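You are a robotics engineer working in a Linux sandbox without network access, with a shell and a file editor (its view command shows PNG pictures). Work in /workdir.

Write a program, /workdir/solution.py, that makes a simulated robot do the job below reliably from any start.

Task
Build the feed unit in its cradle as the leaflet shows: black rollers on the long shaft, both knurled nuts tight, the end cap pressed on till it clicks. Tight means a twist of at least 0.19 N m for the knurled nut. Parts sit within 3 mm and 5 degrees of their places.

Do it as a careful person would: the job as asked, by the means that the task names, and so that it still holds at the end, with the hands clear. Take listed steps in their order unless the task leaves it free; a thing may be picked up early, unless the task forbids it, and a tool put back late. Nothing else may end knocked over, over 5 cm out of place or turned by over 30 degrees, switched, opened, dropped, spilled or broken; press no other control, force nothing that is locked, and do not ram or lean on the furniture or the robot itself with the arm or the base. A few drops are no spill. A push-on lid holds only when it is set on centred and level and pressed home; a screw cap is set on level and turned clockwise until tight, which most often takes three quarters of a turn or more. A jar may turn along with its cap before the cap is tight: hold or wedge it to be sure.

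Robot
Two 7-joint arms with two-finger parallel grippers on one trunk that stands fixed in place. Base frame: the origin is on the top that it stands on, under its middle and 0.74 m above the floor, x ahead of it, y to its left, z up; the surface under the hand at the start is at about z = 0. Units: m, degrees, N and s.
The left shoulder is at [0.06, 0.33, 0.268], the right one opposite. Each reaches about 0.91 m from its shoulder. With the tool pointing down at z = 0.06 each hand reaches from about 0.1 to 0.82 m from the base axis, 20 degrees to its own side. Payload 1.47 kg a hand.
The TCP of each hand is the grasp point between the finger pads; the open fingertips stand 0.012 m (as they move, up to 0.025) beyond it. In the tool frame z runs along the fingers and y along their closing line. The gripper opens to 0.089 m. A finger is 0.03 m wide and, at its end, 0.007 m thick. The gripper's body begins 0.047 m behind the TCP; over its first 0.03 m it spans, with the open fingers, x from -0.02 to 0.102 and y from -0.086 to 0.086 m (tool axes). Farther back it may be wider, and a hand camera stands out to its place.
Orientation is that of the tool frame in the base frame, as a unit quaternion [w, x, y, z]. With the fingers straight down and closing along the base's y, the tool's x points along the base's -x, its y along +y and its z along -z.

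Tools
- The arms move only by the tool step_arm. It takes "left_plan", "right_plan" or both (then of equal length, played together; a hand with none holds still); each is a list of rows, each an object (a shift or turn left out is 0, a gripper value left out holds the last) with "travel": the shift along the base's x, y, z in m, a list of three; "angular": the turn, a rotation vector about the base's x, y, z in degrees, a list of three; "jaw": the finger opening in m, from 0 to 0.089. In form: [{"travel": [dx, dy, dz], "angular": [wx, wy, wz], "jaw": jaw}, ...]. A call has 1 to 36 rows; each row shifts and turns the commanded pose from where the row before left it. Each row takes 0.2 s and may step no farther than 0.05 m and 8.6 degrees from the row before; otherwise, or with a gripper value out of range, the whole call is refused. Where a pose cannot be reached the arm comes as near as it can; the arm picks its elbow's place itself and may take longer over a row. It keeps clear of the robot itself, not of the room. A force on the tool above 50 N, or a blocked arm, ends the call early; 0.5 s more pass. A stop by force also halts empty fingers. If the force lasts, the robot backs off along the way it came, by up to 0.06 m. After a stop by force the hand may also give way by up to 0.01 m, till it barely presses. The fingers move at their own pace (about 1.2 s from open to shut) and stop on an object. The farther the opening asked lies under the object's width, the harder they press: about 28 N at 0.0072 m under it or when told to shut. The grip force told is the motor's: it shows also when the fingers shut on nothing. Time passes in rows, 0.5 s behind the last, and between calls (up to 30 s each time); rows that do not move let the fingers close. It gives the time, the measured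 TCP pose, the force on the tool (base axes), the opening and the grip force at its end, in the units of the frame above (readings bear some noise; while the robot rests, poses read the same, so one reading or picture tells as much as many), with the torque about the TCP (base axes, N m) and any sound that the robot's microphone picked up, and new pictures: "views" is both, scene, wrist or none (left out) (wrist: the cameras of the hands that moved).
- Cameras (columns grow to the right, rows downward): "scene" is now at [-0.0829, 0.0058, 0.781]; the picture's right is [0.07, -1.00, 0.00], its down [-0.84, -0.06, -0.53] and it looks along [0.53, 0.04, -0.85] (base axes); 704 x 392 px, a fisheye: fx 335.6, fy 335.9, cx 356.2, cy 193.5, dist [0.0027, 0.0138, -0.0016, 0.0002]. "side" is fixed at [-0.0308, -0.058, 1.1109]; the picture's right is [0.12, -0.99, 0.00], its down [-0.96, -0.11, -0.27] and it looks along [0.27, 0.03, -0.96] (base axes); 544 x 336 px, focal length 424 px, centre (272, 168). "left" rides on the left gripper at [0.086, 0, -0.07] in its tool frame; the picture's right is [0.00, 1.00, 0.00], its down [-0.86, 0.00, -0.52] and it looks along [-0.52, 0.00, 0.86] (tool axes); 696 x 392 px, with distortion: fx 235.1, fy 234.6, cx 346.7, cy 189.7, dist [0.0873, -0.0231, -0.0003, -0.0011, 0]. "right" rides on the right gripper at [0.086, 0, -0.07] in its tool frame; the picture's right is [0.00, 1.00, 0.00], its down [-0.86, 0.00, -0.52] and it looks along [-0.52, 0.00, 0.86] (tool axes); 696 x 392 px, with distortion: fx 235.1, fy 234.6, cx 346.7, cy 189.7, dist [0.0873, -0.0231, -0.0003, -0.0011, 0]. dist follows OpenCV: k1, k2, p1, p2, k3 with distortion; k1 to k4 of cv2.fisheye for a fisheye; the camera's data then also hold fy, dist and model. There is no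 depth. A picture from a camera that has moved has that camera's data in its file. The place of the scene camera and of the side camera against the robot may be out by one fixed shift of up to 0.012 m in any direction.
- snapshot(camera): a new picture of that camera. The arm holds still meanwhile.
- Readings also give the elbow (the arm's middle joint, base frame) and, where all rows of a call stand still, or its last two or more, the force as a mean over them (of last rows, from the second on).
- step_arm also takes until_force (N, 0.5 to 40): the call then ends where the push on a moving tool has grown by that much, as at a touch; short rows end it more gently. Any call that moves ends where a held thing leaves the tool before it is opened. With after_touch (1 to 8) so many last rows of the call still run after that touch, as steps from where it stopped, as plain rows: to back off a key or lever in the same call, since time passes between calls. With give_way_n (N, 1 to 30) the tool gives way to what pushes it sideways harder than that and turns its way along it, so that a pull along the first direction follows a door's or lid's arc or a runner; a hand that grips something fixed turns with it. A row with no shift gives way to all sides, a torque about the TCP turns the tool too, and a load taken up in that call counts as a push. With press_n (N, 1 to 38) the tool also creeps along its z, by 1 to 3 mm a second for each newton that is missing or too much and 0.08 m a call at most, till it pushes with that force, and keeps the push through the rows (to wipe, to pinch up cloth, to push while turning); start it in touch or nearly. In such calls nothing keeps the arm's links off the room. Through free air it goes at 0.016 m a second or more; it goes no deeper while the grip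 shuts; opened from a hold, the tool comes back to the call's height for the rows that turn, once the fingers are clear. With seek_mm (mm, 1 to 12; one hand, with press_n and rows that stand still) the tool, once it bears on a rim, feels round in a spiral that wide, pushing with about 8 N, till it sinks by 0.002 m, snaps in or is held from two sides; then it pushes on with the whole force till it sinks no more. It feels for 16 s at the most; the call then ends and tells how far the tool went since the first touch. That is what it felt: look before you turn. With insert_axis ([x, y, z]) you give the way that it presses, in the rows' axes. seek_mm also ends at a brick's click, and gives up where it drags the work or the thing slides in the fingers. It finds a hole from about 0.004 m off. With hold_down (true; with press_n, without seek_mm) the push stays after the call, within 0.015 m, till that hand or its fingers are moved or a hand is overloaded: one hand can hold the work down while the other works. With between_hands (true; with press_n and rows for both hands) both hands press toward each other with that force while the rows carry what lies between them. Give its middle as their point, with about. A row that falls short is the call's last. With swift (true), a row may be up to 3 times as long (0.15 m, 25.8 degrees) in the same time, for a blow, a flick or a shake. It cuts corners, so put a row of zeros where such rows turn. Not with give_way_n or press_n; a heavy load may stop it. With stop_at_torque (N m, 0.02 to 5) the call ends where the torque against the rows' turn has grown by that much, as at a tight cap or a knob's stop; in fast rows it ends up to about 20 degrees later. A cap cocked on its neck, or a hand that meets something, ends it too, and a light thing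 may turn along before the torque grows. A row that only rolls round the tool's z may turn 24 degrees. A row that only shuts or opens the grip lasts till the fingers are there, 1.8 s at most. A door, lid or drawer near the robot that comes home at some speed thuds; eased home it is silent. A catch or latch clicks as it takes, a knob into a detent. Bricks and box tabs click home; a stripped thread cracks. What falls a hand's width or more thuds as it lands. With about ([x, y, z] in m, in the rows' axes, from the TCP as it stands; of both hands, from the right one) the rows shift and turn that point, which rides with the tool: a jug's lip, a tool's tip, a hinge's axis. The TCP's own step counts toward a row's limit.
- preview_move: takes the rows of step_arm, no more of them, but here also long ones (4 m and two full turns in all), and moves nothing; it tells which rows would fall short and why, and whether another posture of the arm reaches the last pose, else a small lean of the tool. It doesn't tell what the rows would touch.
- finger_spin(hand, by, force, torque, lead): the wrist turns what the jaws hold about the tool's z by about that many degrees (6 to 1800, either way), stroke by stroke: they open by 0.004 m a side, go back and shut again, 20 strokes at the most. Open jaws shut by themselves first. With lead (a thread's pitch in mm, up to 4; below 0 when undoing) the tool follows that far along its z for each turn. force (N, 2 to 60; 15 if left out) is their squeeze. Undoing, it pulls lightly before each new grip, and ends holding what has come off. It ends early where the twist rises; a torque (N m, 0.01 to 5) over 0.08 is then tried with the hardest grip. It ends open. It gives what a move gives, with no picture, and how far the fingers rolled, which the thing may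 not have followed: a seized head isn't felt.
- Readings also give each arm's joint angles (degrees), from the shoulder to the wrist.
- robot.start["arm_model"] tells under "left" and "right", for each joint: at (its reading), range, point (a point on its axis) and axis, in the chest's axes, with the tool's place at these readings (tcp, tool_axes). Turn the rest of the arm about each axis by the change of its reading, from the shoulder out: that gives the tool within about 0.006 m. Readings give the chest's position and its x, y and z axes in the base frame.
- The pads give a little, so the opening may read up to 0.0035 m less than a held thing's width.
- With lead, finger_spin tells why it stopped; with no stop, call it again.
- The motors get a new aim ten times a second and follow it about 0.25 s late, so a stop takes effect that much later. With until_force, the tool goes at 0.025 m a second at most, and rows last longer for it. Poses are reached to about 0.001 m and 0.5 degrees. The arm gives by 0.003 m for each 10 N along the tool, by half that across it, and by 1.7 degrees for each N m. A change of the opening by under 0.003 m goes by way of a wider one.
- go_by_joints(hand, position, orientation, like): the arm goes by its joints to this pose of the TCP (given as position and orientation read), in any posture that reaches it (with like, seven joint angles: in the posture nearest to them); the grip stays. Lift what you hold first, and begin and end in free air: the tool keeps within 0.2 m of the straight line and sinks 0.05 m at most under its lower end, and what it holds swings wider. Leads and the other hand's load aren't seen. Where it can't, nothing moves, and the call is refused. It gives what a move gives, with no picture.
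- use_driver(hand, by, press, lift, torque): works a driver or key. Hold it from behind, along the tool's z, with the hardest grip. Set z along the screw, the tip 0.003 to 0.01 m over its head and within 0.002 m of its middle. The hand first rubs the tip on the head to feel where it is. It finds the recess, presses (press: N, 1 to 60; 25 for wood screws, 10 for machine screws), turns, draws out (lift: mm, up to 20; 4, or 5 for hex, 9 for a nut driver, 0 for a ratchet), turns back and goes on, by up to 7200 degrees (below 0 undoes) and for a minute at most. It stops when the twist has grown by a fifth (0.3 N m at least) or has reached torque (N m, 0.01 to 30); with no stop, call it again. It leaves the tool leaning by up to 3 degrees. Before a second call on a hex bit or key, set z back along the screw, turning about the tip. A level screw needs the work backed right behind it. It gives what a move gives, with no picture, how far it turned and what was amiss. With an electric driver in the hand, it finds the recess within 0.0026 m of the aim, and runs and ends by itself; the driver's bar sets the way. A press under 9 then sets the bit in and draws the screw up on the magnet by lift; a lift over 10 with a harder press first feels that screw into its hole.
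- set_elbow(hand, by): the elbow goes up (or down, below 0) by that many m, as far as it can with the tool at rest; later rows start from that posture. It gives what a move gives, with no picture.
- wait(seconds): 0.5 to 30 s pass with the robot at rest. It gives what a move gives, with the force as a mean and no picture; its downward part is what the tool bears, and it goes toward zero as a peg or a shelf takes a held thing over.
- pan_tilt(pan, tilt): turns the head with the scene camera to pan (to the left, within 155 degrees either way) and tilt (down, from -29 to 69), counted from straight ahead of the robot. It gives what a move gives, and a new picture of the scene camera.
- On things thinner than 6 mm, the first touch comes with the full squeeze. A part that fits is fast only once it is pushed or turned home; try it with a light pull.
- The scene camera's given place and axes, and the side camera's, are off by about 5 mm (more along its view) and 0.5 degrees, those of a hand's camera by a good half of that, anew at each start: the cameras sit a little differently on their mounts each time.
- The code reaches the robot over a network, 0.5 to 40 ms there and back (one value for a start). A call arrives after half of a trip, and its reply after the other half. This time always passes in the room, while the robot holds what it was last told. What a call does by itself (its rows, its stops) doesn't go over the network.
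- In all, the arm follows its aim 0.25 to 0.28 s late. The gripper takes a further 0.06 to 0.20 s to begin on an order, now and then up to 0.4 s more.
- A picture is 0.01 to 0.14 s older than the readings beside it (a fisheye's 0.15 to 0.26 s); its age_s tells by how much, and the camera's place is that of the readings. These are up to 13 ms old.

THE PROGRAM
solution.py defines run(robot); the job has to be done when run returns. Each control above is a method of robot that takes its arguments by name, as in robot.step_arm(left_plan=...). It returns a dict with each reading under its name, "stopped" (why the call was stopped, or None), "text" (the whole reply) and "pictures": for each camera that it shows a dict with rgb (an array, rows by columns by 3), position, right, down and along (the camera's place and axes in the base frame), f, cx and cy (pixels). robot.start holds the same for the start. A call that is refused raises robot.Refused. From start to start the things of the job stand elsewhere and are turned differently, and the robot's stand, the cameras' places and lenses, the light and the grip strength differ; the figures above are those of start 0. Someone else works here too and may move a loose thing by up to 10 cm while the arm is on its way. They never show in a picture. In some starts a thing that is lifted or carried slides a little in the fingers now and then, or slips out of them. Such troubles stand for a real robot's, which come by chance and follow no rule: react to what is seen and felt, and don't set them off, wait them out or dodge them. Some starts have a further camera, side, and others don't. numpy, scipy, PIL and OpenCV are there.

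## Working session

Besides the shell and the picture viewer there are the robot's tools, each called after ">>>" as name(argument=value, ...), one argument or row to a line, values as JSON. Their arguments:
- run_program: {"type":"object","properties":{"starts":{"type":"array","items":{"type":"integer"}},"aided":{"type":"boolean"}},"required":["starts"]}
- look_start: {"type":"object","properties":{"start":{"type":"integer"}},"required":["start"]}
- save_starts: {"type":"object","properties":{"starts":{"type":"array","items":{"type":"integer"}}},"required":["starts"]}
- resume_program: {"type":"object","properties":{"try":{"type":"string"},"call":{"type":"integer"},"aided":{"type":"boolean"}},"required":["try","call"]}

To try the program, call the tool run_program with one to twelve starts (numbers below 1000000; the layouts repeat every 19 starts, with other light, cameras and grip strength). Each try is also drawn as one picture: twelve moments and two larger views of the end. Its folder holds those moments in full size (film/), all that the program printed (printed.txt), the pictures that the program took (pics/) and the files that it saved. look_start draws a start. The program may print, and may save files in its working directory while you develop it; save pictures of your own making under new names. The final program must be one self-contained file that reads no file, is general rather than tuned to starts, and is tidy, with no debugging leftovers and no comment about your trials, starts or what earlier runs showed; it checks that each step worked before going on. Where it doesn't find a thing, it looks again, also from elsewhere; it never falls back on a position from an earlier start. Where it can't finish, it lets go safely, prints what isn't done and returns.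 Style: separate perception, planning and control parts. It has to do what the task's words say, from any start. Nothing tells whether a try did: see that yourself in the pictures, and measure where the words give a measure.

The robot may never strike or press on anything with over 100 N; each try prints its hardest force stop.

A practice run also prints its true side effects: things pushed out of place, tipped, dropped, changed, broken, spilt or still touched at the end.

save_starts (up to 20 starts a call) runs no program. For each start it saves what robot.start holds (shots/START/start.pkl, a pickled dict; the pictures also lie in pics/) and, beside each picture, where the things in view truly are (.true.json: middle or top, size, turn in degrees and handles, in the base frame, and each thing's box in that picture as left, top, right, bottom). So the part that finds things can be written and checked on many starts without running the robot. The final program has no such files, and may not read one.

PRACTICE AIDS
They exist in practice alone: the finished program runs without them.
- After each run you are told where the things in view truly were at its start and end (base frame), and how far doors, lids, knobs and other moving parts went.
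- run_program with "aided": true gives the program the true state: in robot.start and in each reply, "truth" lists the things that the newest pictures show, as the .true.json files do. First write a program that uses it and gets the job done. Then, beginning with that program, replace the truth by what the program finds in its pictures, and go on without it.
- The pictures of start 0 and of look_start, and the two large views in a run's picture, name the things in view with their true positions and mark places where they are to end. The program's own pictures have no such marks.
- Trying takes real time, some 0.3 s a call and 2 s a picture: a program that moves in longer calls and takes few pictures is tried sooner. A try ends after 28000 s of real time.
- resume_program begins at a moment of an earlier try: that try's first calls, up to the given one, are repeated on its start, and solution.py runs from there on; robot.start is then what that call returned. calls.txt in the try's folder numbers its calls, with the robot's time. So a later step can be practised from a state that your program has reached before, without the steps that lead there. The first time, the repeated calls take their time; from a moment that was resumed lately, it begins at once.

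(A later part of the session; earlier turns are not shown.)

```bash
cd /workdir/dev; wc -l src/*.py; cat src/a_head.py
```

```text
  123 src/a_head.py
  635 src/b_see.py
  436 src/c_plan.py
  452 src/d_act.py
 1646 total
"""Builds the feed unit in its cradle, step by step as its leaflet shows.

The file has four parts: the dimensions of the kit and the robot, perception (fitting the parts' outlines to the
hand cameras' pictures), planning (grasps, free spots and paths) and control (moves, fits and the order of the steps).
Lengths are in metres and angles in degrees, in the robot's base frame unless said otherwise.
"""
import contextlib
import copy
import functools
import itertools
from collections import namedtuple

import cv2
import numpy as np
from scipy.spatial.transform import Rotation

MM = 0.001
UP = np.array([0.0, 0.0, 1.0])


# ======================================================================================================================
# Dimensions
# ======================================================================================================================

class Round:
    """A turned part: a stack of cylinders, each given as (radius, from height, to height) in mm, and its bore."""

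    def __init__(self, name, steps, bore=0.0, open_ends=2):
        self.name = name
        self.steps = np.array(steps) * MM
        self.bore = bore * MM
        self.radius = self.steps[:, 0].max()
        self.height = self.steps[-1, 2]
        self.size = max(self.height, 2 * self.radius)
        self.mouths = [0.0, self.height][:open_ends if bore else 0]
        self.slender = self.height > 8 * self.radius
        self.reversible = len(self.mouths) == 2 and self.steps[0, 0] == self.steps[-1, 0]
        self.tips_at = np.degrees(np.arctan2(self.steps[0, 0], 0.62 * self.height))


class Slab:
    """A flat part. Holes are (along, across, radius) and posts (along, across, top, radius), in mm."""

    def __init__(self, name, length, width, height, holes=(), posts=()):
        self.name = name
        self.length, self.width, self.height = length * MM, width * MM, height * MM
        self.holes = np.reshape(holes, (-1, 3)) * MM
        self.posts = np.reshape(posts, (-1, 4)) * MM
        self.radius = np.hypot(self.length, self.width) / 2
        self.steps = np.array([[self.radius, 0, self.height]])
        self.slender, self.reversible, self.tips_at = False, False, 1.0


BUSH = Round("flanged bush", [(6.7, 0, 10), (10, 10, 18)], 4.2)
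SPACER = Round("spacer sleeve", [(8.5, 0, 12)], 5.4)
BLACK_ROLLER = Round("black roller", [(15, 0, 20)], 5.2)
WHITE_ROLLER = Round("white roller", [(15, 0, 20)], 5.2)
NUT = Round("knurled nut", [(8, 0, 5), (13, 5, 14)], 4.0)
PULLEY = Round("belt pulley", [(18, 0, 3), (14.5, 3, 11), (18, 11, 14)], 4.2)
CAP = Round("end cap", [(8.1, 0, 14)], 4.1, open_ends=1)
LONG_SHAFT = Round("long shaft", [(4, 0, 17), (5, 17, 83), (4, 83, 126.5)])
SHORT_SHAFT = Round("short shaft", [(4, 0, 17), (5, 17, 83), (4, 83, 102)])
FRAME = Slab("lower frame", 150, 44, 11.6, [(-15.5, 0, 7), (15.5, 0, 7)], [(-60, 0, 108, 5), (60, 0, 108, 5)])
PLATE = Slab("top plate", 150, 44, 10, [(-15.5, 0, 7), (15.5, 0, 7), (-60, 0, 4.3), (60, 0, 4.3)])
CRADLE = Slab("cradle", 199.5, 75.5, 8, [(a, b, 4.4) for a in (-92, 92) for b in (-29, 29)],
              [(way * a, b, 16, 4) for way in (-1, 1) for a in range(48, 80, 6) for b in (-26, 26)])
HOLDER = Slab("shaft holder", 88, 36, 22)
BLOCK = Slab("bush block", 76, 76, 12, [(a, b, 7) for a in (-22.5, 22.5) for b in (-22.5, 22.5)])
ROD_END = Round("end of a shaft or post", [(4, 0, 10)])
SMALL_PARTS = BUSH, SPACER, BLACK_ROLLER, WHITE_ROLLER, NUT, PULLEY, CAP
LEAFLET_WIDTH, LEAFLET_HEIGHT, LEAFLET_LEAN = 0.43, 0.255, 0.62
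HOLDER_SOCKET, HOLDER_FLOOR = 24 * MM, 5 * MM
NUT_PITCH_MM, NUT_TORQUE = 1.25, 0.28

# The leaflet's steps. Each part goes to a place along the cradle (to the left of its middle). Its underside first
# meets something at the height "entry", can catch for the last time at "catch" and is home at "seat".
Step = namedtuple("Step", "kind along entry catch seat")
STEPS = [Step(kind, *np.array(lengths) * MM) for kind, *lengths in [
    (FRAME, 0, 15.5, 15.5, 8),
    (BUSH, 15.5, 20, 20, 10), (BUSH, -15.5, 20, 20, 10),
    (LONG_SHAFT, 15.5, 28, 28, 10), (SHORT_SHAFT, -15.5, 28, 28, 10),
    (SPACER, 15.5, 136.5, 93, 28), (SPACER, -15.5, 112, 93, 28),
    (BLACK_ROLLER, 15.5, 136.5, 93, 40), (WHITE_ROLLER, -15.5, 112, 93, 40),
    (SPACER, 15.5, 136.5, 93, 60), (SPACER, -15.5, 112, 93, 60),
    (BLACK_ROLLER, 15.5, 136.5, 93, 72), (WHITE_ROLLER, -15.5, 112, 93, 72),
    (PLATE, 0, 136.5, 116, 95),
    (BUSH, 15.5, 136.5, 105, 95), (BUSH, -15.5, 112, 105, 95),
    (NUT, 60, 116, 116, 105), (NUT, -60, 116, 116, 105),
    (PULLEY, 15.5, 136.5, 136.5, 113),
    (CAP, 15.5, 136.5, 136.5, 127.7)]]


def turn_z(angle):
    cos, sin = np.cos(np.radians(angle)), np.sin(np.radians(angle))
    return np.array([[cos, -sin, 0], [sin, cos, 0], [0, 0, 1]])


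def turn_y(angle):
    cos, sin = np.cos(np.radians(angle)), np.sin(np.radians(angle))
    return np.array([[cos, 0, sin], [0, 1, 0], [-sin, 0, cos]])


def heading(vector):
    return np.degrees(np.arctan2(vector[1], vector[0]))


def wrap(angle, period=360):
    return (angle + period / 2) % period - period / 2


def unit(vectors):
    return vectors / (np.linalg.norm(vectors, axis=-1, keepdims=True) + 1e-12)


def apart(a, b):
    """The distance between two points as seen from above."""
    return np.hypot(a[0] - b[0], a[1] - b[1])


def at_height(point, z):
    return np.array([point[0], point[1], z])
```

```bash
cd /workdir/dev; cat src/c_plan.py
```

```text
# ======================================================================================================================
# Planning
# ======================================================================================================================

Pose = namedtuple("Pose", "place axes")

FINGERS_DOWN = np.diag([-1.0, 1.0, -1.0])
WIDE_OPEN = 0.089
HAND_LENGTH = 0.247
TRAVEL_HEIGHT = 0.21
NEAREST = 0.25
ROLL_RANGE = (28, 332)
WRIST_RANGE = (0.155, 0.62)
ROW_TRAVEL, ROW_TURN = 0.048, 8.4


def tool_axes(yaw, tilt=0.0):
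    """Fingers down with the camera looking along yaw; a tilt swings the fingertips that way too."""
    return turn_z(yaw) @ turn_y(-tilt) @ FINGERS_DOWN


def leaning(direction, upright=UP):
    """The shortest rotation from upright to direction, as a rotation vector."""
    return unit(np.cross(upright, direction)) * np.arccos(np.clip(upright @ direction, -1, 1))


def yaw_and_lean(axes):
    lean = leaning(axes[:, 2], -UP)
    return heading(-Rotation.from_rotvec(-lean).apply(axes[:, 0])), lean


def roll_of(pose, shoulder):
    """The tool's yaw counted from the arm's own direction, which is what the last joint limits."""
    return (yaw_and_lean(pose.axes)[0] - heading(pose.place - shoulder)) % 360


def flange_and_wrist(pose, shoulder):
    """Where the hand joins the arm, and the middle of the wrist, which stands off the tool's axis."""
    flange = pose.place - HAND_LENGTH * pose.axes[:, 2]
    outward = at_height(flange - shoulder, 0)
    return flange, flange - 0.076 * unit(outward - (outward @ pose.axes[:, 2]) * pose.axes[:, 2])


def in_reach(pose, shoulder):
    """Whether the arm gets there with its elbow up, neither folded nor stretched, clear of the mast and the other arm."""
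    flange, wrist = flange_and_wrist(pose, shoulder)
    outward = at_height(flange - shoulder, 0)
    by_mast = shoulder + outward * np.clip(-shoulder @ outward / (outward @ outward), 0, 1)
    return (apart(wrist, shoulder) > WRIST_RANGE[0] and np.linalg.norm(wrist - shoulder) < WRIST_RANGE[1]
            and wrist[2] > 0.08 and apart(by_mast, (0, 0)) > 0.11
            and min(apart(point, shoulder * [1, -1, 1]) for point in (flange, (flange + pose.place) / 2)) > 0.23
            and ROLL_RANGE[0] <= roll_of(pose, shoulder) <= ROLL_RANGE[1])


def raised(pose, height):
    """The pose lifted to at least this height."""
    return Pose(at_height(pose.place, max(height, pose.place[2])), pose.axes)


def shifted(pose, travel):
    return Pose(pose.place + travel, pose.axes)


def spun(pose, centre, angles):
    """The pose turned by each of the angles about the upright line through centre."""
    return [Pose(centre + turn @ (pose.place - centre), turn @ pose.axes) for turn in map(turn_z, angles)]


def in_tool(thing, pose):
    """A thing's pose in the frame of the tool."""
    return Thing(thing.kind, (thing.place - pose.place) @ pose.axes, pose.axes.T @ thing.axes, thing.score)


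def from_tool(held, pose):
    """A held thing's pose in the base frame."""
    return Thing(held.kind, pose.place + pose.axes @ held.place, pose.axes @ held.axes, held.score)


def holding_pose(held, place, axes):
    """The tool's pose with these axes that has the held part's underside at place."""
    return Pose(place - axes @ held.place, axes)


def swing(start, start_roll, end, shoulder, longest=ROW_TRAVEL):
    """Poses from start to end, one a row, that keep off the arm's own foot and within the last joint's range."""
    def measures(pose, roll):
        out = flange_and_wrist(pose, shoulder)[0] - shoulder
        return np.r_[heading(out), np.hypot(*out[:2]), out[:2], pose.place[2], heading(pose.place - shoulder) + roll,
                     yaw_and_lean(pose.axes)[1]]

    def between(share):
        azimuth, radius, x, y, height, yaw, *lean = first + share * (last - first)
        flange = shoulder + turn_z(azimuth)[:, 0] * max(np.hypot(x, y), min(radius, NEAREST))
        axes = Rotation.from_rotvec(lean).as_matrix() @ tool_axes(yaw)
        return Pose(at_height(flange + HAND_LENGTH * axes[:, 2], height), axes)

    first, last = measures(start, start_roll), measures(end, roll_of(end, shoulder))
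    for count in itertools.count(1):
        poses = [between(share) for share in np.linspace(0, 1, count + 1)]
        if len(rows_through(poses, longest)) == count:
            return poses[1:]


def rows_through(poses, longest=ROW_TRAVEL):
    """The rows of step_arm that lead straight from each pose to the next."""
    rows = []
    for start, end in zip(poses, poses[1:]):
        travel, turn = end.place - start.place, Rotation.from_matrix(end.axes @ start.axes.T).as_rotvec(degrees=True)
        count = 1 + int(max(np.linalg.norm(travel) / longest, np.linalg.norm(turn) / ROW_TURN))
        rows += [{"travel": (travel / count).tolist(), "angular": (turn / count).tolist()} for _ in range(count)]
    return rows


def fingertip(jaw):
    """How far the fingertips stand beyond the TCP; the fingers swing on links."""
    return np.sqrt(0.055 ** 2 - (jaw / 2 - 0.009) ** 2) - 0.030


def finger_drop(axes, jaw):
    """How far the fingers' lowest corner lies below the TCP."""
    return 15 * MM * abs(axes[2, 0]) - fingertip(jaw) * axes[2, 2]


@functools.lru_cache(maxsize=None)
def hand_points(jaw):
    """Points on the undersides of the fingers, knuckles, body and camera, in the tool frame."""
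    def patch(xs, ys, z):
        grid = np.meshgrid(*(np.linspace(a, b, 2 + int((b - a) / 7)) for a, b in (xs, ys)), z)
        return np.stack(grid, -1).reshape(-1, 3)

    half, tip = jaw / 2 / MM, fingertip(jaw) / MM
    one_side = [patch((-15, 15), (half, half + 7), tip), patch((-15, 15), (half, half + 12), tip - 20),
                patch((-13, 13), (half, half + 28), tip - 44), patch((-10, 10), (half, min(0.85 * half + 54, 86)), -33),
                patch((-20, 27), (0, 52), -42), patch((-38, 38), (0, 52), (-75, -105)),
                patch((-46, 46), (0, 46), (-140, -170, -200)), patch((72, 108), (0, 14), (-62, -93)),
                patch((42, 72), (0, 8), -93), patch((-56, -32), (0, 15), (-78, -115))]
    return np.concatenate([points * [1, side, 1] for points in one_side for side in (1, -1)]) * MM


def arm_points(pose, jaw, shoulder):
    """Points on the undersides of the hand and the wrist, in the base frame."""
    return np.concatenate([pose.place + hand_points(jaw) @ pose.axes.T]
                          + [joint + circle(0.05, -0.045, 24)[0] for joint in flange_and_wrist(pose, shoulder)])


def columns(thing):
    """A thing as upright columns that stand on the bench: rows of x, y, top and radius."""
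    def grid(along, across, height, radius):
        ticks = (np.linspace(-half, half, 2 + int(half / radius * 1.5)) for half in (along - radius, across - radius))
        return [(*thing.point(a, b, height), radius) for a, b in itertools.product(*ticks)]

    kind = thing.kind
    if kind is None:
        return [(*thing.point(LEAFLET_LEAN * z + 0.01, across, z + 0.005), 0.012)
                for z in np.linspace(0, LEAFLET_HEIGHT, 18)
                for across in np.linspace(-1, 1, 30) * (LEAFLET_WIDTH / 2 - 0.008)]
    if isinstance(kind, Slab):
        return (grid(kind.length / 2, kind.width / 2, kind.height, 5 * MM)
                + [(*thing.point(*top), radius) for *top, radius in kind.posts])
    lying = np.hypot(*thing.axes[:2, 2])
    return [(*(thing.point(up=z) + lying * radius * UP), radius)
            for radius, low, high in kind.steps for z in np.linspace(low, high, 2 + int(lying * (high - low) / radius))]


class Obstacles:
    """What the hand has to keep clear of, as maps of heights. Of a thing that is to be taken, only the posts count."""

    ROBOT_FEET = [(0.06, 0.33, 0.5, 0.066), (0.06, -0.33, 0.5, 0.066), (0.005, 0, 0.11, 0.068), (0, 0, 0.8, 0.03)]
    CORNER, CELLS = np.array([-0.3, -1.1]), np.array([1400, 2200])
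    MARGINS = tuple(np.array([16, 11, 7, 4, 2, 1]) * MM)

    def __init__(self, things, taken=None):
        self.columns = self.ROBOT_FEET + [column for thing in things if thing is not taken for column in columns(thing)]
        if taken and taken.kind is FRAME:
            self.columns += columns(taken)[-len(FRAME.posts):]
        self.maps = {}

    def heights(self, points, margin):
        """The height of the highest obstacle within margin of each of the points."""
        if margin not in self.maps:
            self.maps[margin] = np.zeros(self.CELLS[::-1], np.float32)
            for *centre, top, radius in sorted(self.columns, key=lambda column: column[2]):
                cell = np.round((centre - self.CORNER) / MM).astype(int).tolist()
                cv2.circle(self.maps[margin], cell, round((radius + margin) / MM), float(top), -1)
        cells = np.clip(np.round((points[:, :2] - self.CORNER) / MM).astype(int), 0, self.CELLS - 1)
        return self.maps[margin][cells[:, 1], cells[:, 0]]

    def overlap(self, points, margin):
        """How far the points would have to rise to clear all that is within margin of them."""
        return np.max(self.heights(points, margin) - points[:, 2])

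    def clearance(self, points):
        """About how far the points can shift sideways before they meet something."""
        return next((margin for margin in self.MARGINS if self.overlap(points, margin) < 0), 0.0)


def resting_heights(things, kind):
    """A function that tells, for middles of a fallen part, how high above the bench it could have come to rest.

    The height is below zero where that room is taken by one of the things.
    """
    props = np.array([column for thing in things if thing.kind for column in columns(thing)])
    reach = kind.size / 2

    def floors(middles):
        spots, which = np.unique(np.round(middles[:, :2] / 0.005) * 0.005, axis=0, return_inverse=True)
        near = props[np.linalg.norm(props[:, :2] - spots.mean(axis=0), axis=1) < 0.1 + reach]
        under = np.hypot(spots[:, :1] - near[:, 0], spots[:, 1:] - near[:, 1]) < near[:, 3] + reach
        heights = np.max(under * near[:, 2], axis=1, initial=0)[which.ravel()]
        for thing in things:
            x, y, z = np.abs((middles - (thing.middle if thing.kind else thing.point(0.1))) @ thing.axes).T
            if thing.kind is None:
                heights[(x < 0.1) & (y < LEAFLET_WIDTH / 2)] = -1
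            elif isinstance(thing.kind, Slab):
                heights[(x < thing.kind.length / 2) & (y < thing.kind.width / 2) & (z < thing.kind.height / 2)] = -1
            else:
                heights[(np.hypot(x, y) < thing.kind.radius + 3 * MM) & (z < thing.kind.height / 2 + 2 * MM)] = -1
        return heights

    return floors


def underside(thing):
    """Points that cover a thing's footprint, at its lowest height."""
    return np.array([at_height(column, thing.extent()[0]) for column in columns(thing)])


def low_path(poses, held, jaw, shoulder, obstacles):
    """The poses, at heights that carry a held part in one arch a little above all that is in the way."""
    heights = []
    for pose in poses:
        points = np.concatenate([arm_points(pose, jaw, shoulder), underside(from_tool(held, pose))])
        tops = np.clip(obstacles.heights(points, 25 * MM), 10 * MM, 0.2)
        heights.append(pose.place[2] + np.max(tops + 16 * MM - points[:, 2]))
    heights = [max(heights[max(index - 1, 0):index + 2]) for index in range(len(poses))]
    heights = np.minimum(np.maximum.accumulate(heights), np.maximum.accumulate(heights[::-1])[::-1])
    return [Pose(at_height(pose.place, height), pose.axes) for pose, height in zip(poses, heights)]


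# The fingertips' height over the underside of a part that is held for fitting. Where the fingertips are lower than
# LOWEST_BY_SHAFT, the long shaft meets the palm: parts that sit lower on a shaft slide the rest of the way.
HOLD_HEIGHTS = {BUSH: 10.8 * MM, NUT: 3 * MM, LONG_SHAFT: 90 * MM, SHORT_SHAFT: 85 * MM}
DEEPEST_HOLD, FINGER_ROOM, LOWEST_BY_SHAFT = 2.2 * MM, 8 * MM, 73 * MM
TILTS = -75, -58, -45, -30, -20, -10, 0, 8, 15, 24, 32

Grasp = namedtuple("Grasp", "cost pose width")
Plan = namedtuple("Plan", "cost arm thing width start goal fits")


def like_turns(thing):
    """The turns about the upright that leave a thing as it is."""
    if isinstance(thing.kind, Slab):
        return [0, 180]
    return range(0, 360, 10) if abs(wrap(thing.lean, 180)) < 10 else [0]


def grasp_at(point, yaw, tilt, offset, lowest, width):
    """The tool's pose with the fingers' lowest corner at that height and point between them, offset along their width."""
    axes = tool_axes(yaw, tilt)
    place = point - offset * axes[:, 0]
    return Pose(place + axes[:, 2] * (lowest + finger_drop(axes, width) - place[2]) / axes[2, 2], axes)


def fitting_grasps(thing):
    """The ways to take a thing such that it can go straight into the unit."""
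    kind = thing.kind
    if isinstance(kind, Slab) or kind.slender and thing.lean > 45:
        return list(all_grasps(thing))
    width = 2 * kind.steps[-1, 0]
    lowest = thing.place[2] + HOLD_HEIGHTS.get(kind, DEEPEST_HOLD)
    return [Grasp(0, grasp_at(thing.place, 0, 0, 0, lowest, width), width)] * (thing.lean < 1)


def all_grasps(thing):
    """The ways to take a thing, however it lies. Those cost more that lean, are off centre or take in little of it."""
    kind, lowest, way = thing.kind, thing.extent()[0] + DEEPEST_HOLD, heading(thing.axes[:, 2])
    if isinstance(kind, Slab):
        for tilt, offset in itertools.product(TILTS[3:], np.arange(-46, 47, 2) * MM):
            yield Grasp(abs(tilt) / 20 + abs(offset) / 0.04,
                        grasp_at(thing.middle, thing.yaw, tilt, offset, lowest, kind.width), kind.width)
        return
    widest = kind.steps[kind.steps[:, 0] == kind.radius]
    contacts = np.array([thing.point(up=z) for z in np.arange(widest[0, 1] + MM / 2, widest[-1, 2], MM)])
    point, width = thing.point(up=68 * MM) if kind.slender else contacts.mean(axis=0), 2 * kind.radius
    yaws = [way] if len(like_turns(thing)) > 1 else [way, way + 180]
    for yaw, tilt, offset in itertools.product(yaws, TILTS[1:], np.arange(-9, 10, 3) * MM):
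        pose = grasp_at(point, yaw, tilt, offset, lowest - kind.slender * MM, width)
        x, _, z = ((contacts - pose.place) @ pose.axes).T
        bite = np.clip(np.minimum(15 * MM - abs(x), fingertip(width) - z) / (3 * MM), 0, 1).sum()
        if bite > 3:
            yield Grasp(abs(tilt) / 150 + abs(offset) / 0.1 + 5 / bite, pose, width)
    if not kind.slender and abs(thing.lean - 90) < 25:
        for yaw, tilt in itertools.product([way - 90, way + 90], TILTS[3:]):
            width = kind.height + 2 * kind.radius * abs(thing.axes[2, 2])
            yield Grasp(1 + abs(tilt) / 50, grasp_at(thing.middle, yaw, tilt, 0, lowest, width), width)


def set_downs(held, width):
    """The ways to put a held part down at the origin, as (cost, pose, whether it ends upright)."""
    for tilt in TILTS[1:]:
        axes = tool_axes(0, tilt)
        part = from_tool(held, Pose(np.zeros(3), axes))
        lean = abs(wrap(part.lean, 180)) if part.kind.reversible else part.lean
        bottom = min(part.extent()[0], -finger_drop(axes, width))
        upright = lean < 0.65 * part.kind.tips_at
        cost = (lean / part.kind.tips_at if upright else 3 + max(lean, 80) / 10) + (part.extent()[0] - bottom) / 0.012
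        yield cost, Pose(-at_height(part.middle, bottom), axes), upright


def release_height(step):
    """The height of a part's underside at which the fingers let go of it."""
    lowest = LOWEST_BY_SHAFT - DEEPEST_HOLD
    return max(step.seat, lowest) if step.entry > lowest else step.seat


# Where a hand goes to look: ahead, to its own side and up (in m), and its yaw to its own side. The first list counts
# from the robot's base, the others from the cradle.
CRADLE_STATIONS = [(0.38, 0.17, 0.33, 180), (0.42, 0.4, 0.33, 180), (0.3, 0.25, 0.3, -90), (0.5, 0.15, 0.3, 180)]
NEAR_STATIONS = [(0.13, 0.3, 0.25, -90), (0, 0.3, 0.25, -90), (0, 0.2, 0.25, 180), (-0.07, 0.05, 0.25, 90),
                 (0.13, 0.1, 0.25, 90)]
FAR_STATIONS = [(0.05, 0.33, 0.3, 90), (0.2, 0.33, 0.33, 150), (-0.06, 0.34, 0.28, 180), (0.02, 0.08, 0.24, 180),
                (-0.12, 0.04, 0.24, -130), (-0.04, 0.14, 0.3, -70)]


def station(origin, offset, shoulder):
    """A pose to look from, given as an offset for either arm and brought within that arm's range."""
    side = np.sign(shoulder[1])
    out = origin + np.multiply(offset[:3], [1, side, 1]) - at_height(shoulder, 0)
    azimuth, roll = heading(out), (side * offset[3] - heading(out)) % 360
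    place = shoulder + turn_z(azimuth)[:, 0] * np.clip(np.hypot(*out[:2]), NEAREST, 0.55)
    return Pose(at_height(place, out[2]), tool_axes(azimuth + np.clip(roll, ROLL_RANGE[0] + 5, ROLL_RANGE[1] - 5)))


def close_stations(point, shoulder, obstacles):
    """Poses from which a hand's camera sees point closely from different sides."""
    stations = []
    for roll in (60, 180, 300):
        yaw = heading(point - shoulder) + roll
        poses = [Pose(at_height(point, height) + back * unit(at_height(point - shoulder, 0)), tool_axes(yaw))
                 for height in (0.07, 0.1, 0.13, 0.17, 0.21) for back in np.array([0, 0.4, -0.4, 0.8, -0.8]) * height]
        stations += [pose for pose in poses if in_reach(pose, shoulder) and in_reach(raised(pose, TRAVEL_HEIGHT), shoulder)
                     and obstacles.overlap(arm_points(pose, WIDE_OPEN, shoulder), 16 * MM) < -0.015][:1]
    return stations


class Planner:
    """Chooses the arm, the grasp and the goal for moving one thing, among the others that stand on the bench."""

    def __init__(self, thing, things, cradle, arms):
        self.thing, self.cradle, self.arms = thing, cradle, arms
        self.obstacles = Obstacles(things, thing)

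    def cost_of(self, pose, jaw, arm):
        """What it costs to come down to this pose from above: more where room is tight, infinite where there is none."""
        if not (in_reach(pose, arm.shoulder) and in_reach(raised(pose, TRAVEL_HEIGHT), arm.shoulder)):
            return np.inf
        room = self.obstacles.clearance(arm_points(pose, jaw, arm.shoulder))
        failures = sum(apart(pose.place, failed.place) < 0.01 and np.trace(pose.axes.T @ failed.axes) > 2.8
                       for failed in arm.failed_poses)
        return 3 * MM / room + failures if room else np.inf

    def costed(self, poses, jaw, arm):
        """The poses that the arm can take, as (cost, roll, pose)."""
        costs = [self.cost_of(pose, jaw, arm) for pose in poses]
        return [(cost, roll_of(pose, arm.shoulder), pose) for cost, pose in zip(costs, poses) if cost < np.inf]

    def starts(self, grasp, arm):
        poses = spun(grasp.pose, self.thing.middle, like_turns(self.thing))
        return [(cost + grasp.cost + 0.15 * arm.parked + abs(roll - arm.roll) / 3600, roll, pose)
                for cost, roll, pose in self.costed(poses, grasp.width + FINGER_ROOM, arm)]

    def joined_up(self, arm, grasp, starts, goals, fits):
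        return [Plan(start_cost + goal_cost + abs(goal_roll - start_roll) / 1800, arm, self.thing, grasp.width, start, goal, fits)
                for start_cost, start_roll, start in starts for goal_cost, goal_roll, goal in goals]

    def fitters(self):
        return [arm for arm in self.arms if 0.23 < apart(self.cradle.place, arm.shoulder) < 0.62]

    def is_handy(self):
        """Whether an arm that reaches the cradle can take the thing for fitting, with room to spare."""
        return any(cost < 1.2 for grasp in fitting_grasps(self.thing) for arm in self.fitters()
                   for cost, _, _ in self.starts(grasp, arm))

    def plans_to_fit(self, step):
        """Plans that take the thing straight to its place in the unit."""
        place, plans = self.cradle.point(step.along, 0, release_height(step)), []
        for grasp, arm in itertools.product(fitting_grasps(self.thing), self.arms):
            starts = self.starts(grasp, arm)
            if starts:
                held, axes = in_tool(self.thing, grasp.pose), tool_axes(self.cradle.yaw)
                axes = Rotation.from_rotvec(-leaning(axes @ held.axes[:, 2])).as_matrix() @ axes
                goals = spun(Pose(place - axes @ held.place, axes), place, like_turns(Thing(step.kind, place)))
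                plans += self.joined_up(arm, grasp, starts, self.costed(goals, grasp.width + FINGER_ROOM, arm), True)
        return plans

    def free_spots(self):
        """The roomiest spots near the cradle that an arm can fetch a part from."""
        spots = np.array([spot for spot in self.cradle.place + lattice([-0.2, -0.3, 0], [0.16, 0.3, 0], 0.02)
                          if any(0.27 < apart(spot, arm.shoulder) < 0.6 for arm in self.fitters())])
        room = sum((self.obstacles.heights(spots, margin) <= most).astype(float)
                   for margin, most in ((0.03, 0), (0.045, 0), (0.06, 0), (0.08, 0.03), (0.12, 0.03)))
        kept = []
        for spot in spots[np.argsort(np.linalg.norm(spots - self.thing.place, axis=1) - 0.12 * room)]:
            if all(apart(spot, other) > 0.05 for other in kept):
                kept.append(spot)
        return kept[:30]

    def plans_to_set_aside(self):
        """Plans that put the thing on a free spot, upright or else as near to upright as the hand can turn it."""
        options = []
        for grasp in all_grasps(self.thing):
            ways = sorted(set_downs(in_tool(self.thing, grasp.pose), grasp.width), key=lambda way: way[0])
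            options += [(grasp.cost + cost, grasp, pose, upright) for cost, pose, upright in ways[:1]]
        spots, plans = self.free_spots(), []
        for cost, grasp, pose, upright in sorted(options, key=lambda option: option[0]):
            if plans and cost + 1 > min(plan.cost for plan in plans):
                break
            for arm in self.arms:
                starts = self.starts(grasp._replace(cost=cost), arm)
                if starts:
                    plans += self.joined_up(arm, grasp, starts, self.resting_poses(arm, grasp, pose, upright, spots), False)
        return plans

    def resting_poses(self, arm, grasp, pose, upright, spots):
        """The first few poses at the spots that leave room to put the part down and to take it again."""
        held, jaw, goals = in_tool(self.thing, grasp.pose), grasp.width + 3 * FINGER_ROOM, []
        for rank, spot in enumerate(spots):
            for cost, roll, goal in self.costed(spun(shifted(pose, spot + MM * UP), spot, range(0, 360, 20)), jaw, arm):
                again = grasp_at(spot, yaw_and_lean(goal.axes)[0], 0 if upright else TILTS[-1], 0, DEEPEST_HOLD, jaw)
                cost += 0.03 * rank + (0 if upright else min(self.cost_of(again, jaw, arm), 1.5))
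                if not self.obstacles.heights(underside(from_tool(held, goal)), 0.03).any():
                    goals.append((cost, roll, goal))
            if len(goals) > 25:
                break
        return goals
```

```bash
cd /workdir/dev; cat src/d_act.py
```

```text
# ======================================================================================================================
# Control
# ======================================================================================================================

GUARDED_BELOW = 0.15
GUARD_FORCE, TOUCH_FORCE, CAP_FORCE = 6, 5, 22
SLOW_ROW, CARRYING_ROW = 3 * MM, 26 * MM


class Trouble(Exception):
    """A step did not work."""


class Arm:
    """One arm with its gripper and camera. held is the part between its fingers, in the tool frame."""

    def __init__(self, robot, name):
        self.robot, self.name, self.reply = robot, name, robot.start
        self.shoulder = np.add(robot.start["chest position"], robot.start["arm_model"][name]["point"][0])
        self.side = np.sign(self.shoulder[1])
        self.mount = np.zeros(6)
        self.parked = False
        self.held, self.held_width = None, 0.0
        self.failed_poses, self.sounds = [], ""

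    def read(self, reading):
        return np.array(self.reply[f"{self.name}_{reading}"], float)

    @property
    def pose(self):
        return Pose(self.read("position"), Rotation.from_quat(np.roll(self.read("orientation"), -1)).as_matrix())

    @property
    def width(self):
        return float(self.read("gripper_width"))

    @property
    def roll(self):
        by_joint = 180 + self.side * self.read("joint angles")[6]
        return by_joint + wrap(roll_of(self.pose, self.shoulder) - by_joint)

    @property
    def load(self):
        return from_tool(self.held, self.pose)

    def play(self, rows_from_here, **options):
        """Plays the rows that the function gives, and watches the grip. Gives why they ended early, or None."""
        self.parked = False
        for _ in range(3):
            rows, stopped = rows_from_here(), None
            while rows and not stopped:
                self.reply, rows = self.robot.step_arm(**{f"{self.name}_plan": rows[:36]}, **options), rows[36:]
                self.sounds += str(self.reply.get("heard", ""))
                stopped = self.reply["stopped"] or ("out of reach" if "out of reach" in self.reply["text"] else None)
            if self.held and self.width < self.held_width - 4 * MM:
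                kind, self.held = self.held.kind, None
                raise Trouble(f"the {kind.name} slipped out of the fingers")
            if "left the tool" not in str(stopped):
                break
        return stopped

    def move(self, goal, longest=ROW_TRAVEL, **options):
        return self.play(lambda: rows_through([self.pose, goal], longest), **options)

    def set_jaw(self, jaw):
        self.play(lambda: [{"jaw": min(max(jaw, 0), WIDE_OPEN)}])

    def arrive(self, goal, stopped):
        if stopped or np.linalg.norm(self.pose.place - goal.place) > 0.015:
            self.failed_poses.append(goal)
            raise Trouble(f"the {self.name} hand did not get to {np.round(goal.place, 3)} ({stopped})")

    def travel(self, goal, height=TRAVEL_HEIGHT, jaw=WIDE_OPEN):
        """Takes the empty hand up to at least this height, across while the jaw is set, and down to goal."""
        def rows():
            start = raised(self.pose, height)
            across = rows_through([start, *swing(start, self.roll, raised(goal, height), self.shoulder), goal])
            across[0]["jaw"] = jaw
            return rows_through([self.pose, start]) + across

        self.arrive(goal, self.play(rows))

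    def carry(self, goal, obstacles):
        """Takes the held part gently to goal or above it, no higher than the things on the way call for."""
        def rows():
            start = self.pose
            path = low_path([start, *swing(start, self.roll, goal, self.shoulder, CARRYING_ROW)],
                            self.held, round(self.held_width, 3), self.shoulder, obstacles)
            return rows_through([start, *path, raised(goal, path[-1].place[2])], CARRYING_ROW)

        stopped = self.play(rows)
        self.arrive(raised(goal, self.pose.place[2]), stopped)

    def descend(self, goal):
        self.arrive(goal, self.move(goal, until_force=GUARD_FORCE))

    def settle(self, goal, within=0.4 * MM):
        """Corrects for the joints' friction until the held part's underside, or else the TCP, is where goal has it."""
        point = self.held.place if self.held else np.zeros(3)
        for _ in range(6):
            pose = self.pose
            error = goal.place - pose.place + (goal.axes - pose.axes) @ point
            if np.hypot(*error[:2]) < within and abs(error[2]) < within + 0.3 * MM:
                break
            self.move(shifted(pose, 0.8 * error))

    def feel_down(self, depth, force=TOUCH_FORCE):
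        """Goes slowly down by depth or until something bears the hand. Tells whether something did."""
        return bool(self.move(shifted(self.pose, -depth * UP), SLOW_ROW, until_force=force))

    def stir(self, radius):
        """Leads the held part once round a small circle while pressing it lightly down."""
        pose, ring = self.pose, circle(radius, count=8)[0]
        rows = rows_through([pose, *(shifted(pose, point) for point in ring), pose])
        self.play(lambda: rows, press_n=TOUCH_FORCE, insert_axis=[0, 0, -1])

    def seek(self, radius):
        """Feels round in a spiral until the held part sinks in."""
        self.play(lambda: [{"travel": [0, 0, 0]}] * 3, press_n=8, seek_mm=radius / MM, insert_axis=[0, 0, -1])

    def grip(self, thing, width):
        """Shuts the fingers on a thing, which centres it between them and squares a flat part to them."""
        self.set_jaw(0)
        if abs(self.width - width + 0.5 * MM) > (2.5 if thing.lean < 1 else 8) * MM or self.width < 5 * MM:
            self.failed_poses.append(self.pose)
            self.set_jaw(max(width, self.width) + FINGER_ROOM)
            raise Trouble(f"the fingers did not shut properly on the {thing.kind.name}")
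        self.held, self.held_width = in_tool(thing, self.pose), self.width
        self.held.place[1] -= self.held.point(up=thing.kind.height / 2 * (thing.lean > 1))[1]

    def let_go(self):
        self.held = None
        self.set_jaw(self.held_width + FINGER_ROOM)

    def park(self):
        """Takes the empty hand out to its own side."""
        if self.parked:
            return
        azimuth = 85 * self.side
        goal = Pose(at_height(self.shoulder + 0.35 * turn_z(azimuth)[:, 0], 0.35), tool_axes(azimuth + 180))
        try:
            self.travel(goal, 0.26)
        except Trouble:
            if self.pose.place[2] < 0.2:
                raise
            self.reply = self.robot.go_by_joints(hand=self.name, position=goal.place.tolist(),
                                                 orientation=np.roll(Rotation.from_matrix(goal.axes).as_quat(), 1).tolist())
        self.parked = True

    def look(self):
        self.reply = self.robot.wait(seconds=0.5)
        return View(self.robot.snapshot(camera=self.name)["pictures"][self.name], self.mount)


class Scout:
    """Takes the hand cameras round to find things. One arm works at a time while the other waits at the side."""

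    def __init__(self, arms):
        self.arms, self.bench, self.origin, self.first_views = arms, None, np.zeros(3), []

    def use(self, arm):
        for other in self.arms:
            if other is not arm:
                other.park()
        return arm

    def look_from(self, arm, poses):
        """The views from those of the poses that the arm gets to."""
        views = []
        for pose in poses:
            if in_reach(pose, arm.shoulder) and in_reach(raised(pose, TRAVEL_HEIGHT), arm.shoulder):
                with contextlib.suppress(Trouble):
                    self.use(arm).travel(pose)
                    views.append(arm.look())
        return views

    def sweep(self, arm, offsets):
        return self.look_from(arm, [station(self.origin, offset, arm.shoulder) for offset in offsets])

    def find_cradle(self):
        for offset, arm in itertools.product(CRADLE_STATIONS, self.arms):
            for view in self.sweep(arm, [offset]):
                for cradle in find_slabs([view], CRADLE, (0.35, 0.1 * arm.side), (0.2, 0.45)):
                    return cradle
        raise Trouble("the cradle is not to be seen")

    def survey(self):
        """Finds the cradle, calibrates both cameras on it and lists what stands round it."""
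        cradle, estimates = self.find_cradle(), []
        self.origin = cradle.place
        for arm in self.arms:
            facing = heading(cradle.place - arm.shoulder) + 180
            views = self.sweep(arm, NEAR_STATIONS)
            close = self.look_from(arm, [Pose(cradle.point(up=0.18), tool_axes(facing + arm.side * turn))
                                         for turn in (-135, -45, 45, 135)])
            sightings = [(view, 0, seeming) for view in views + close if view.overlooks(cradle.place)
                         for seeming in find_slabs([view], CRADLE, cradle.place, 0.05)[:1]]
            if sightings:
                arm.mount, refined = calibrate(sightings, [sightings[0][2]], arm.mount)
                estimates += refined * (1 + 2 * len(close))
            for view in views + close:
                view.remount(arm.mount)
            self.first_views += views + close
        if not estimates:
            raise Trouble("the cradle does not show clearly")
        yaw = cradle.yaw + np.mean([wrap(estimate.yaw - cradle.yaw, 180) for estimate in estimates])
        self.bench = Bench(Thing(CRADLE, np.mean([estimate.place for estimate in estimates], axis=0), turn_z(yaw)))
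        for part in self.bench.update(self.first_views):
            if self.bench.lacks(part.kind):
                self.bench.loose.append(part)
            elif part.kind in SMALL_PARTS and apart(part.place, cradle.place) > 0.36:
                self.bench.fixtures.append(part)
        if any(self.bench.lacks(step.kind) for step in STEPS):
            self.look_again(FAR_STATIONS)
        return self.bench

    def look_again(self, offsets):
        """Brings the list of the parts that stand upright up to date. Gives the views."""
        views = [view for arm in sorted(self.arms, key=lambda arm: arm.parked) for view in self.sweep(arm, offsets)]
        for view in views:
            view.earlier = next((old for old in self.first_views if np.linalg.norm(old.eye - view.eye) < 4 * MM), None)
        for part in self.bench.update(views):
            self.admit(part)
        return views

    def search(self, kind):
        """Looks over the bench again, and from other places if need be, for a part that is lacking, any way up."""
        bench = self.bench
        for offsets in (NEAR_STATIONS, FAR_STATIONS):
            views = self.look_again(offsets)
            if bench.lacks(kind) and isinstance(kind, Round):
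                for guess in find_tumbled(kind, views, self.origin, bench.SPREAD, resting_heights(bench.things, kind))[:4]:
                    self.admit(guess)
            if not bench.lacks(kind):
                return

    def admit(self, guess):
        """Lists a part as found if its kind is lacking. A turned part on the bench has to stand a close look first."""
        bench, kind = self.bench, guess.kind
        if not bench.lacks(kind):
            return
        if isinstance(kind, Slab) or kind.slender and guess.lean < 1:
            bench.loose.append(guess)
            return
        obstacles = Obstacles(bench.things)
        stations, arm = max(((close_stations(guess.middle, arm.shoulder, obstacles), arm) for arm in self.arms),
                            key=lambda pair: sum(0.4 - pose.place[2] for pose in pair[0]) - 0.05 * pair[1].parked)
        if len(stations) > 1:
            part = at_rest(examine(guess, self.look_from(arm, stations), resting_heights(bench.things, kind)))
            if part.score > 0.19:
                bench.loose.append(part)


class Builder:
    """Does the leaflet's steps in their order."""

    def __init__(self, robot):
        self.robot = robot
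        self.arms = [Arm(robot, "right"), Arm(robot, "left")]
        self.scout, self.bench = Scout(self.arms), None

    def build(self):
        self.bench = self.scout.survey()
        for step in STEPS:
            self.do(step)
            self.bench.built.append(self.bench.in_place(step))
            print(f"Fitted: {step.kind.name}")

    def do(self, step):
        """Moves parts until the step's part is home, and takes up the work again where a move goes wrong."""
        troubles = 0
        while troubles < 6:
            plan = None
            try:
                if self.bench.lacks(step.kind):
                    self.scout.search(step.kind)
                plan = self.clearing_plan() or self.plan_for(step)
                self.take(plan)
                if plan.fits:
                    return self.fit(plan, step)
                self.set_down(plan)
            except Trouble as trouble:
                print(f"At the {step.kind.name}: {trouble}")
                troubles += 1 if plan else 3
                if plan and plan.arm.held:
                    self.put_back(plan)
        raise Trouble(f"the {step.kind.name} could not be fitted")

    def planner(self, part, things=None):
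        return Planner(part, things or self.bench.things, self.bench.cradle, self.arms)

    def clearing_plan(self):
        """While the unit is low, a plan to set aside a part that it would bar the way to when that part's turn comes."""
        bench = self.bench
        for part in bench.loose:
            if len(bench.built) < 2 and part.kind in SMALL_PARTS:
                turn = max(index for index, step in enumerate(STEPS) if step.kind is part.kind)
                if not self.planner(part, bench.fixtures + [bench.in_place(step) for step in STEPS[:turn]]).is_handy():
                    plans = self.planner(part).plans_to_set_aside()
                    if plans:
                        return min(plans, key=lambda plan: plan.cost)
        return None

    def plan_for(self, step):
        """The best plan to fit a part of the step's kind, or to make one ready for that. A fallen part comes first."""
        parts = [part for part in self.bench.loose if part.kind is step.kind]
        fallen = [part for part in parts if part.lean > 1 or part.place[2] > MM]
        for choice in (fallen, parts):
            planners = [self.planner(part) for part in choice]
            plans = ([plan for planner in planners for plan in planner.plans_to_fit(step)]
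                     or [plan for planner in planners for plan in planner.plans_to_set_aside()])
            if plans:
                return min(plans, key=lambda plan: plan.cost)
        raise Trouble("no hand can take it where it is" if parts else "it is nowhere to be seen")

    def take(self, plan):
        arm, part = self.scout.use(plan.arm), plan.thing
        held, jaw, flat = in_tool(part, plan.start), plan.width + FINGER_ROOM, isinstance(part.kind, Slab)
        rise = part.extent()[1] + 12 * MM + finger_drop(plan.start.axes, jaw) - plan.start.place[2]

        def grasp(seen, above=0.0):
            if seen.score < 0.17:
                self.bench.loose.remove(plan.thing)
                raise Trouble(f"the {part.kind.name} is no longer where it was")
            return holding_pose(held, seen.place + above * UP, seen.axes @ held.axes.T)

        if flat:
            arm.travel(raised(plan.start, TRAVEL_HEIGHT))
            part = fit_on_table(part, [arm.look()])
        arm.travel(raised(grasp(part, rise), GUARDED_BELOW), jaw=jaw)
        if abs(arm.width - jaw) > MM:
            arm.set_jaw(jaw)
        arm.descend(grasp(part, rise))
        part = seen_close(part, arm.look())
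        arm.settle(grasp(part, rise), 1.2 * MM)
        arm.descend(grasp(part))
        arm.settle(grasp(part), 0.6 * MM)
        self.bench.loose.remove(plan.thing)
        arm.grip(part, plan.width)

    def set_down(self, plan):
        """Puts the held part on the free spot that the plan names and notes how it has come to lie."""
        arm = plan.arm
        arm.carry(plan.goal, Obstacles(self.bench.things))
        arm.descend(shifted(plan.goal, 8 * MM * UP))
        arm.feel_down(9 * MM)
        part = arm.load
        arm.let_go()
        if part.lean < 2 and part.place[2] < 2 * MM:
            self.bench.loose.append(Thing(part.kind, at_height(part.place, 0), turn_z(part.yaw), part.score))
        else:
            self.scout.admit(part)

    def put_back(self, plan):
        """Returns the held part to where it was taken from."""
        arm = plan.arm
        try:
            arm.carry(plan.start, Obstacles(self.bench.things))
            arm.settle(raised(plan.start, arm.pose.place[2]))
            arm.feel_down(arm.pose.place[2] - plan.start.place[2])
        except Trouble as trouble:
            print(f"While putting it back: {trouble}")
        arm.let_go()

    def fit(self, plan, step):
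        arm = plan.arm

        def above_entry(height):
            return holding_pose(arm.held, self.bench.cradle.point(step.along, 0, step.entry + height), plan.goal.axes)

        arm.carry(above_entry(30 * MM), Obstacles(self.bench.things))
        view = arm.look()
        seen = seen_close(arm.load, view, 6 * MM)
        if seen.score > 0.25 and apart(seen.place, arm.load.place) > 2.5 * MM:
            raise Trouble("it has slid in the fingers")
        arm.descend(above_entry(3 * MM))
        arm.settle(above_entry(3 * MM))
        {NUT: self.screw_on, CAP: self.press_on}.get(step.kind, self.slide_in)(arm, step)

    @staticmethod
    def work_down(arm, past, aim, force=TOUCH_FORCE):
        """Lowers the held part towards the height aim, and feels for the way in for as long as it is caught above past."""
        ways = iter([(arm.stir, 0.7 * MM), (arm.stir, 1.5 * MM), (arm.seek, 3 * MM), (arm.stir, MM), (arm.seek, 5 * MM)])
        while True:
            arm.feel_down(arm.load.place[2] - aim, force)
            if arm.load.place[2] < past:
                return
            feel, radius = next(ways, (None, None))
            if feel is None:
                raise Trouble("it does not go in")
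            feel(radius)

    def slide_in(self, arm, step):
        release = release_height(step)
        self.work_down(arm, step.catch - 3.5 * MM, release - 1.5 * MM * (release == step.seat))
        home = abs(arm.load.place[2] - release + 0.5 * MM) < 1.7 * MM
        arm.let_go()
        if not home and release == step.seat and not step.kind.slender:
            self.check_by_touch(arm, step)

    @staticmethod
    def check_by_touch(arm, step):
        """Lays the fingertips on the part that they have just let go of, and checks its height."""
        def tips():
            return arm.pose.place[2] - finger_drop(arm.pose.axes, arm.width)

        top = step.seat + step.kind.height
        arm.move(shifted(arm.pose, (top + 14 * MM - tips()) * UP))
        arm.set_jaw(arm.held_width - FINGER_ROOM)
        touched = arm.feel_down(tips() - top + 5 * MM, 8)
        if not touched or abs(tips() - top) > 2 * MM:
            raise Trouble(f"the fingers find its top {(tips() - top) / MM:+.0f} mm from where it belongs")

    def screw_on(self, arm, step):
        self.work_down(arm, step.entry - 0.5 * MM, step.seat)
        arm.held = None
        for _ in range(4):
            arm.reply = self.robot.finger_spin(hand=arm.name, by=1080, lead=NUT_PITCH_MM, torque=NUT_TORQUE)
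            if arm.reply["stopped"]:
                break
        tight = "twist" in str(arm.reply["stopped"])
        self.check_by_touch(arm, step)
        if not tight:
            raise Trouble("it does not get tight")

    def press_on(self, arm, step):
        arm.sounds = ""
        self.work_down(arm, step.entry - 2 * MM, step.seat)
        arm.feel_down(arm.load.place[2] - step.seat + 9 * MM, CAP_FORCE)
        if "snap" not in arm.sounds and "click" not in arm.sounds and arm.load.place[2] > step.seat + MM:
            raise Trouble("it does not click")
        arm.let_go()

    def clear_hands(self):
        for arm in sorted(self.arms, key=lambda arm: arm.parked):
            try:
                arm.park()
            except Trouble as trouble:
                print(f"While clearing the hands: {trouble}")


def run(robot):
    builder = Builder(robot)
    try:
        builder.build()
        print("The feed unit is built.")
    except (Trouble, robot.Refused) as trouble:
        done = len(builder.bench.built) if builder.bench else 0
        print(f"Stopped: {trouble}. Not done: {', '.join(step.kind.name for step in STEPS[done:])}.")
    builder.clear_hands()
```

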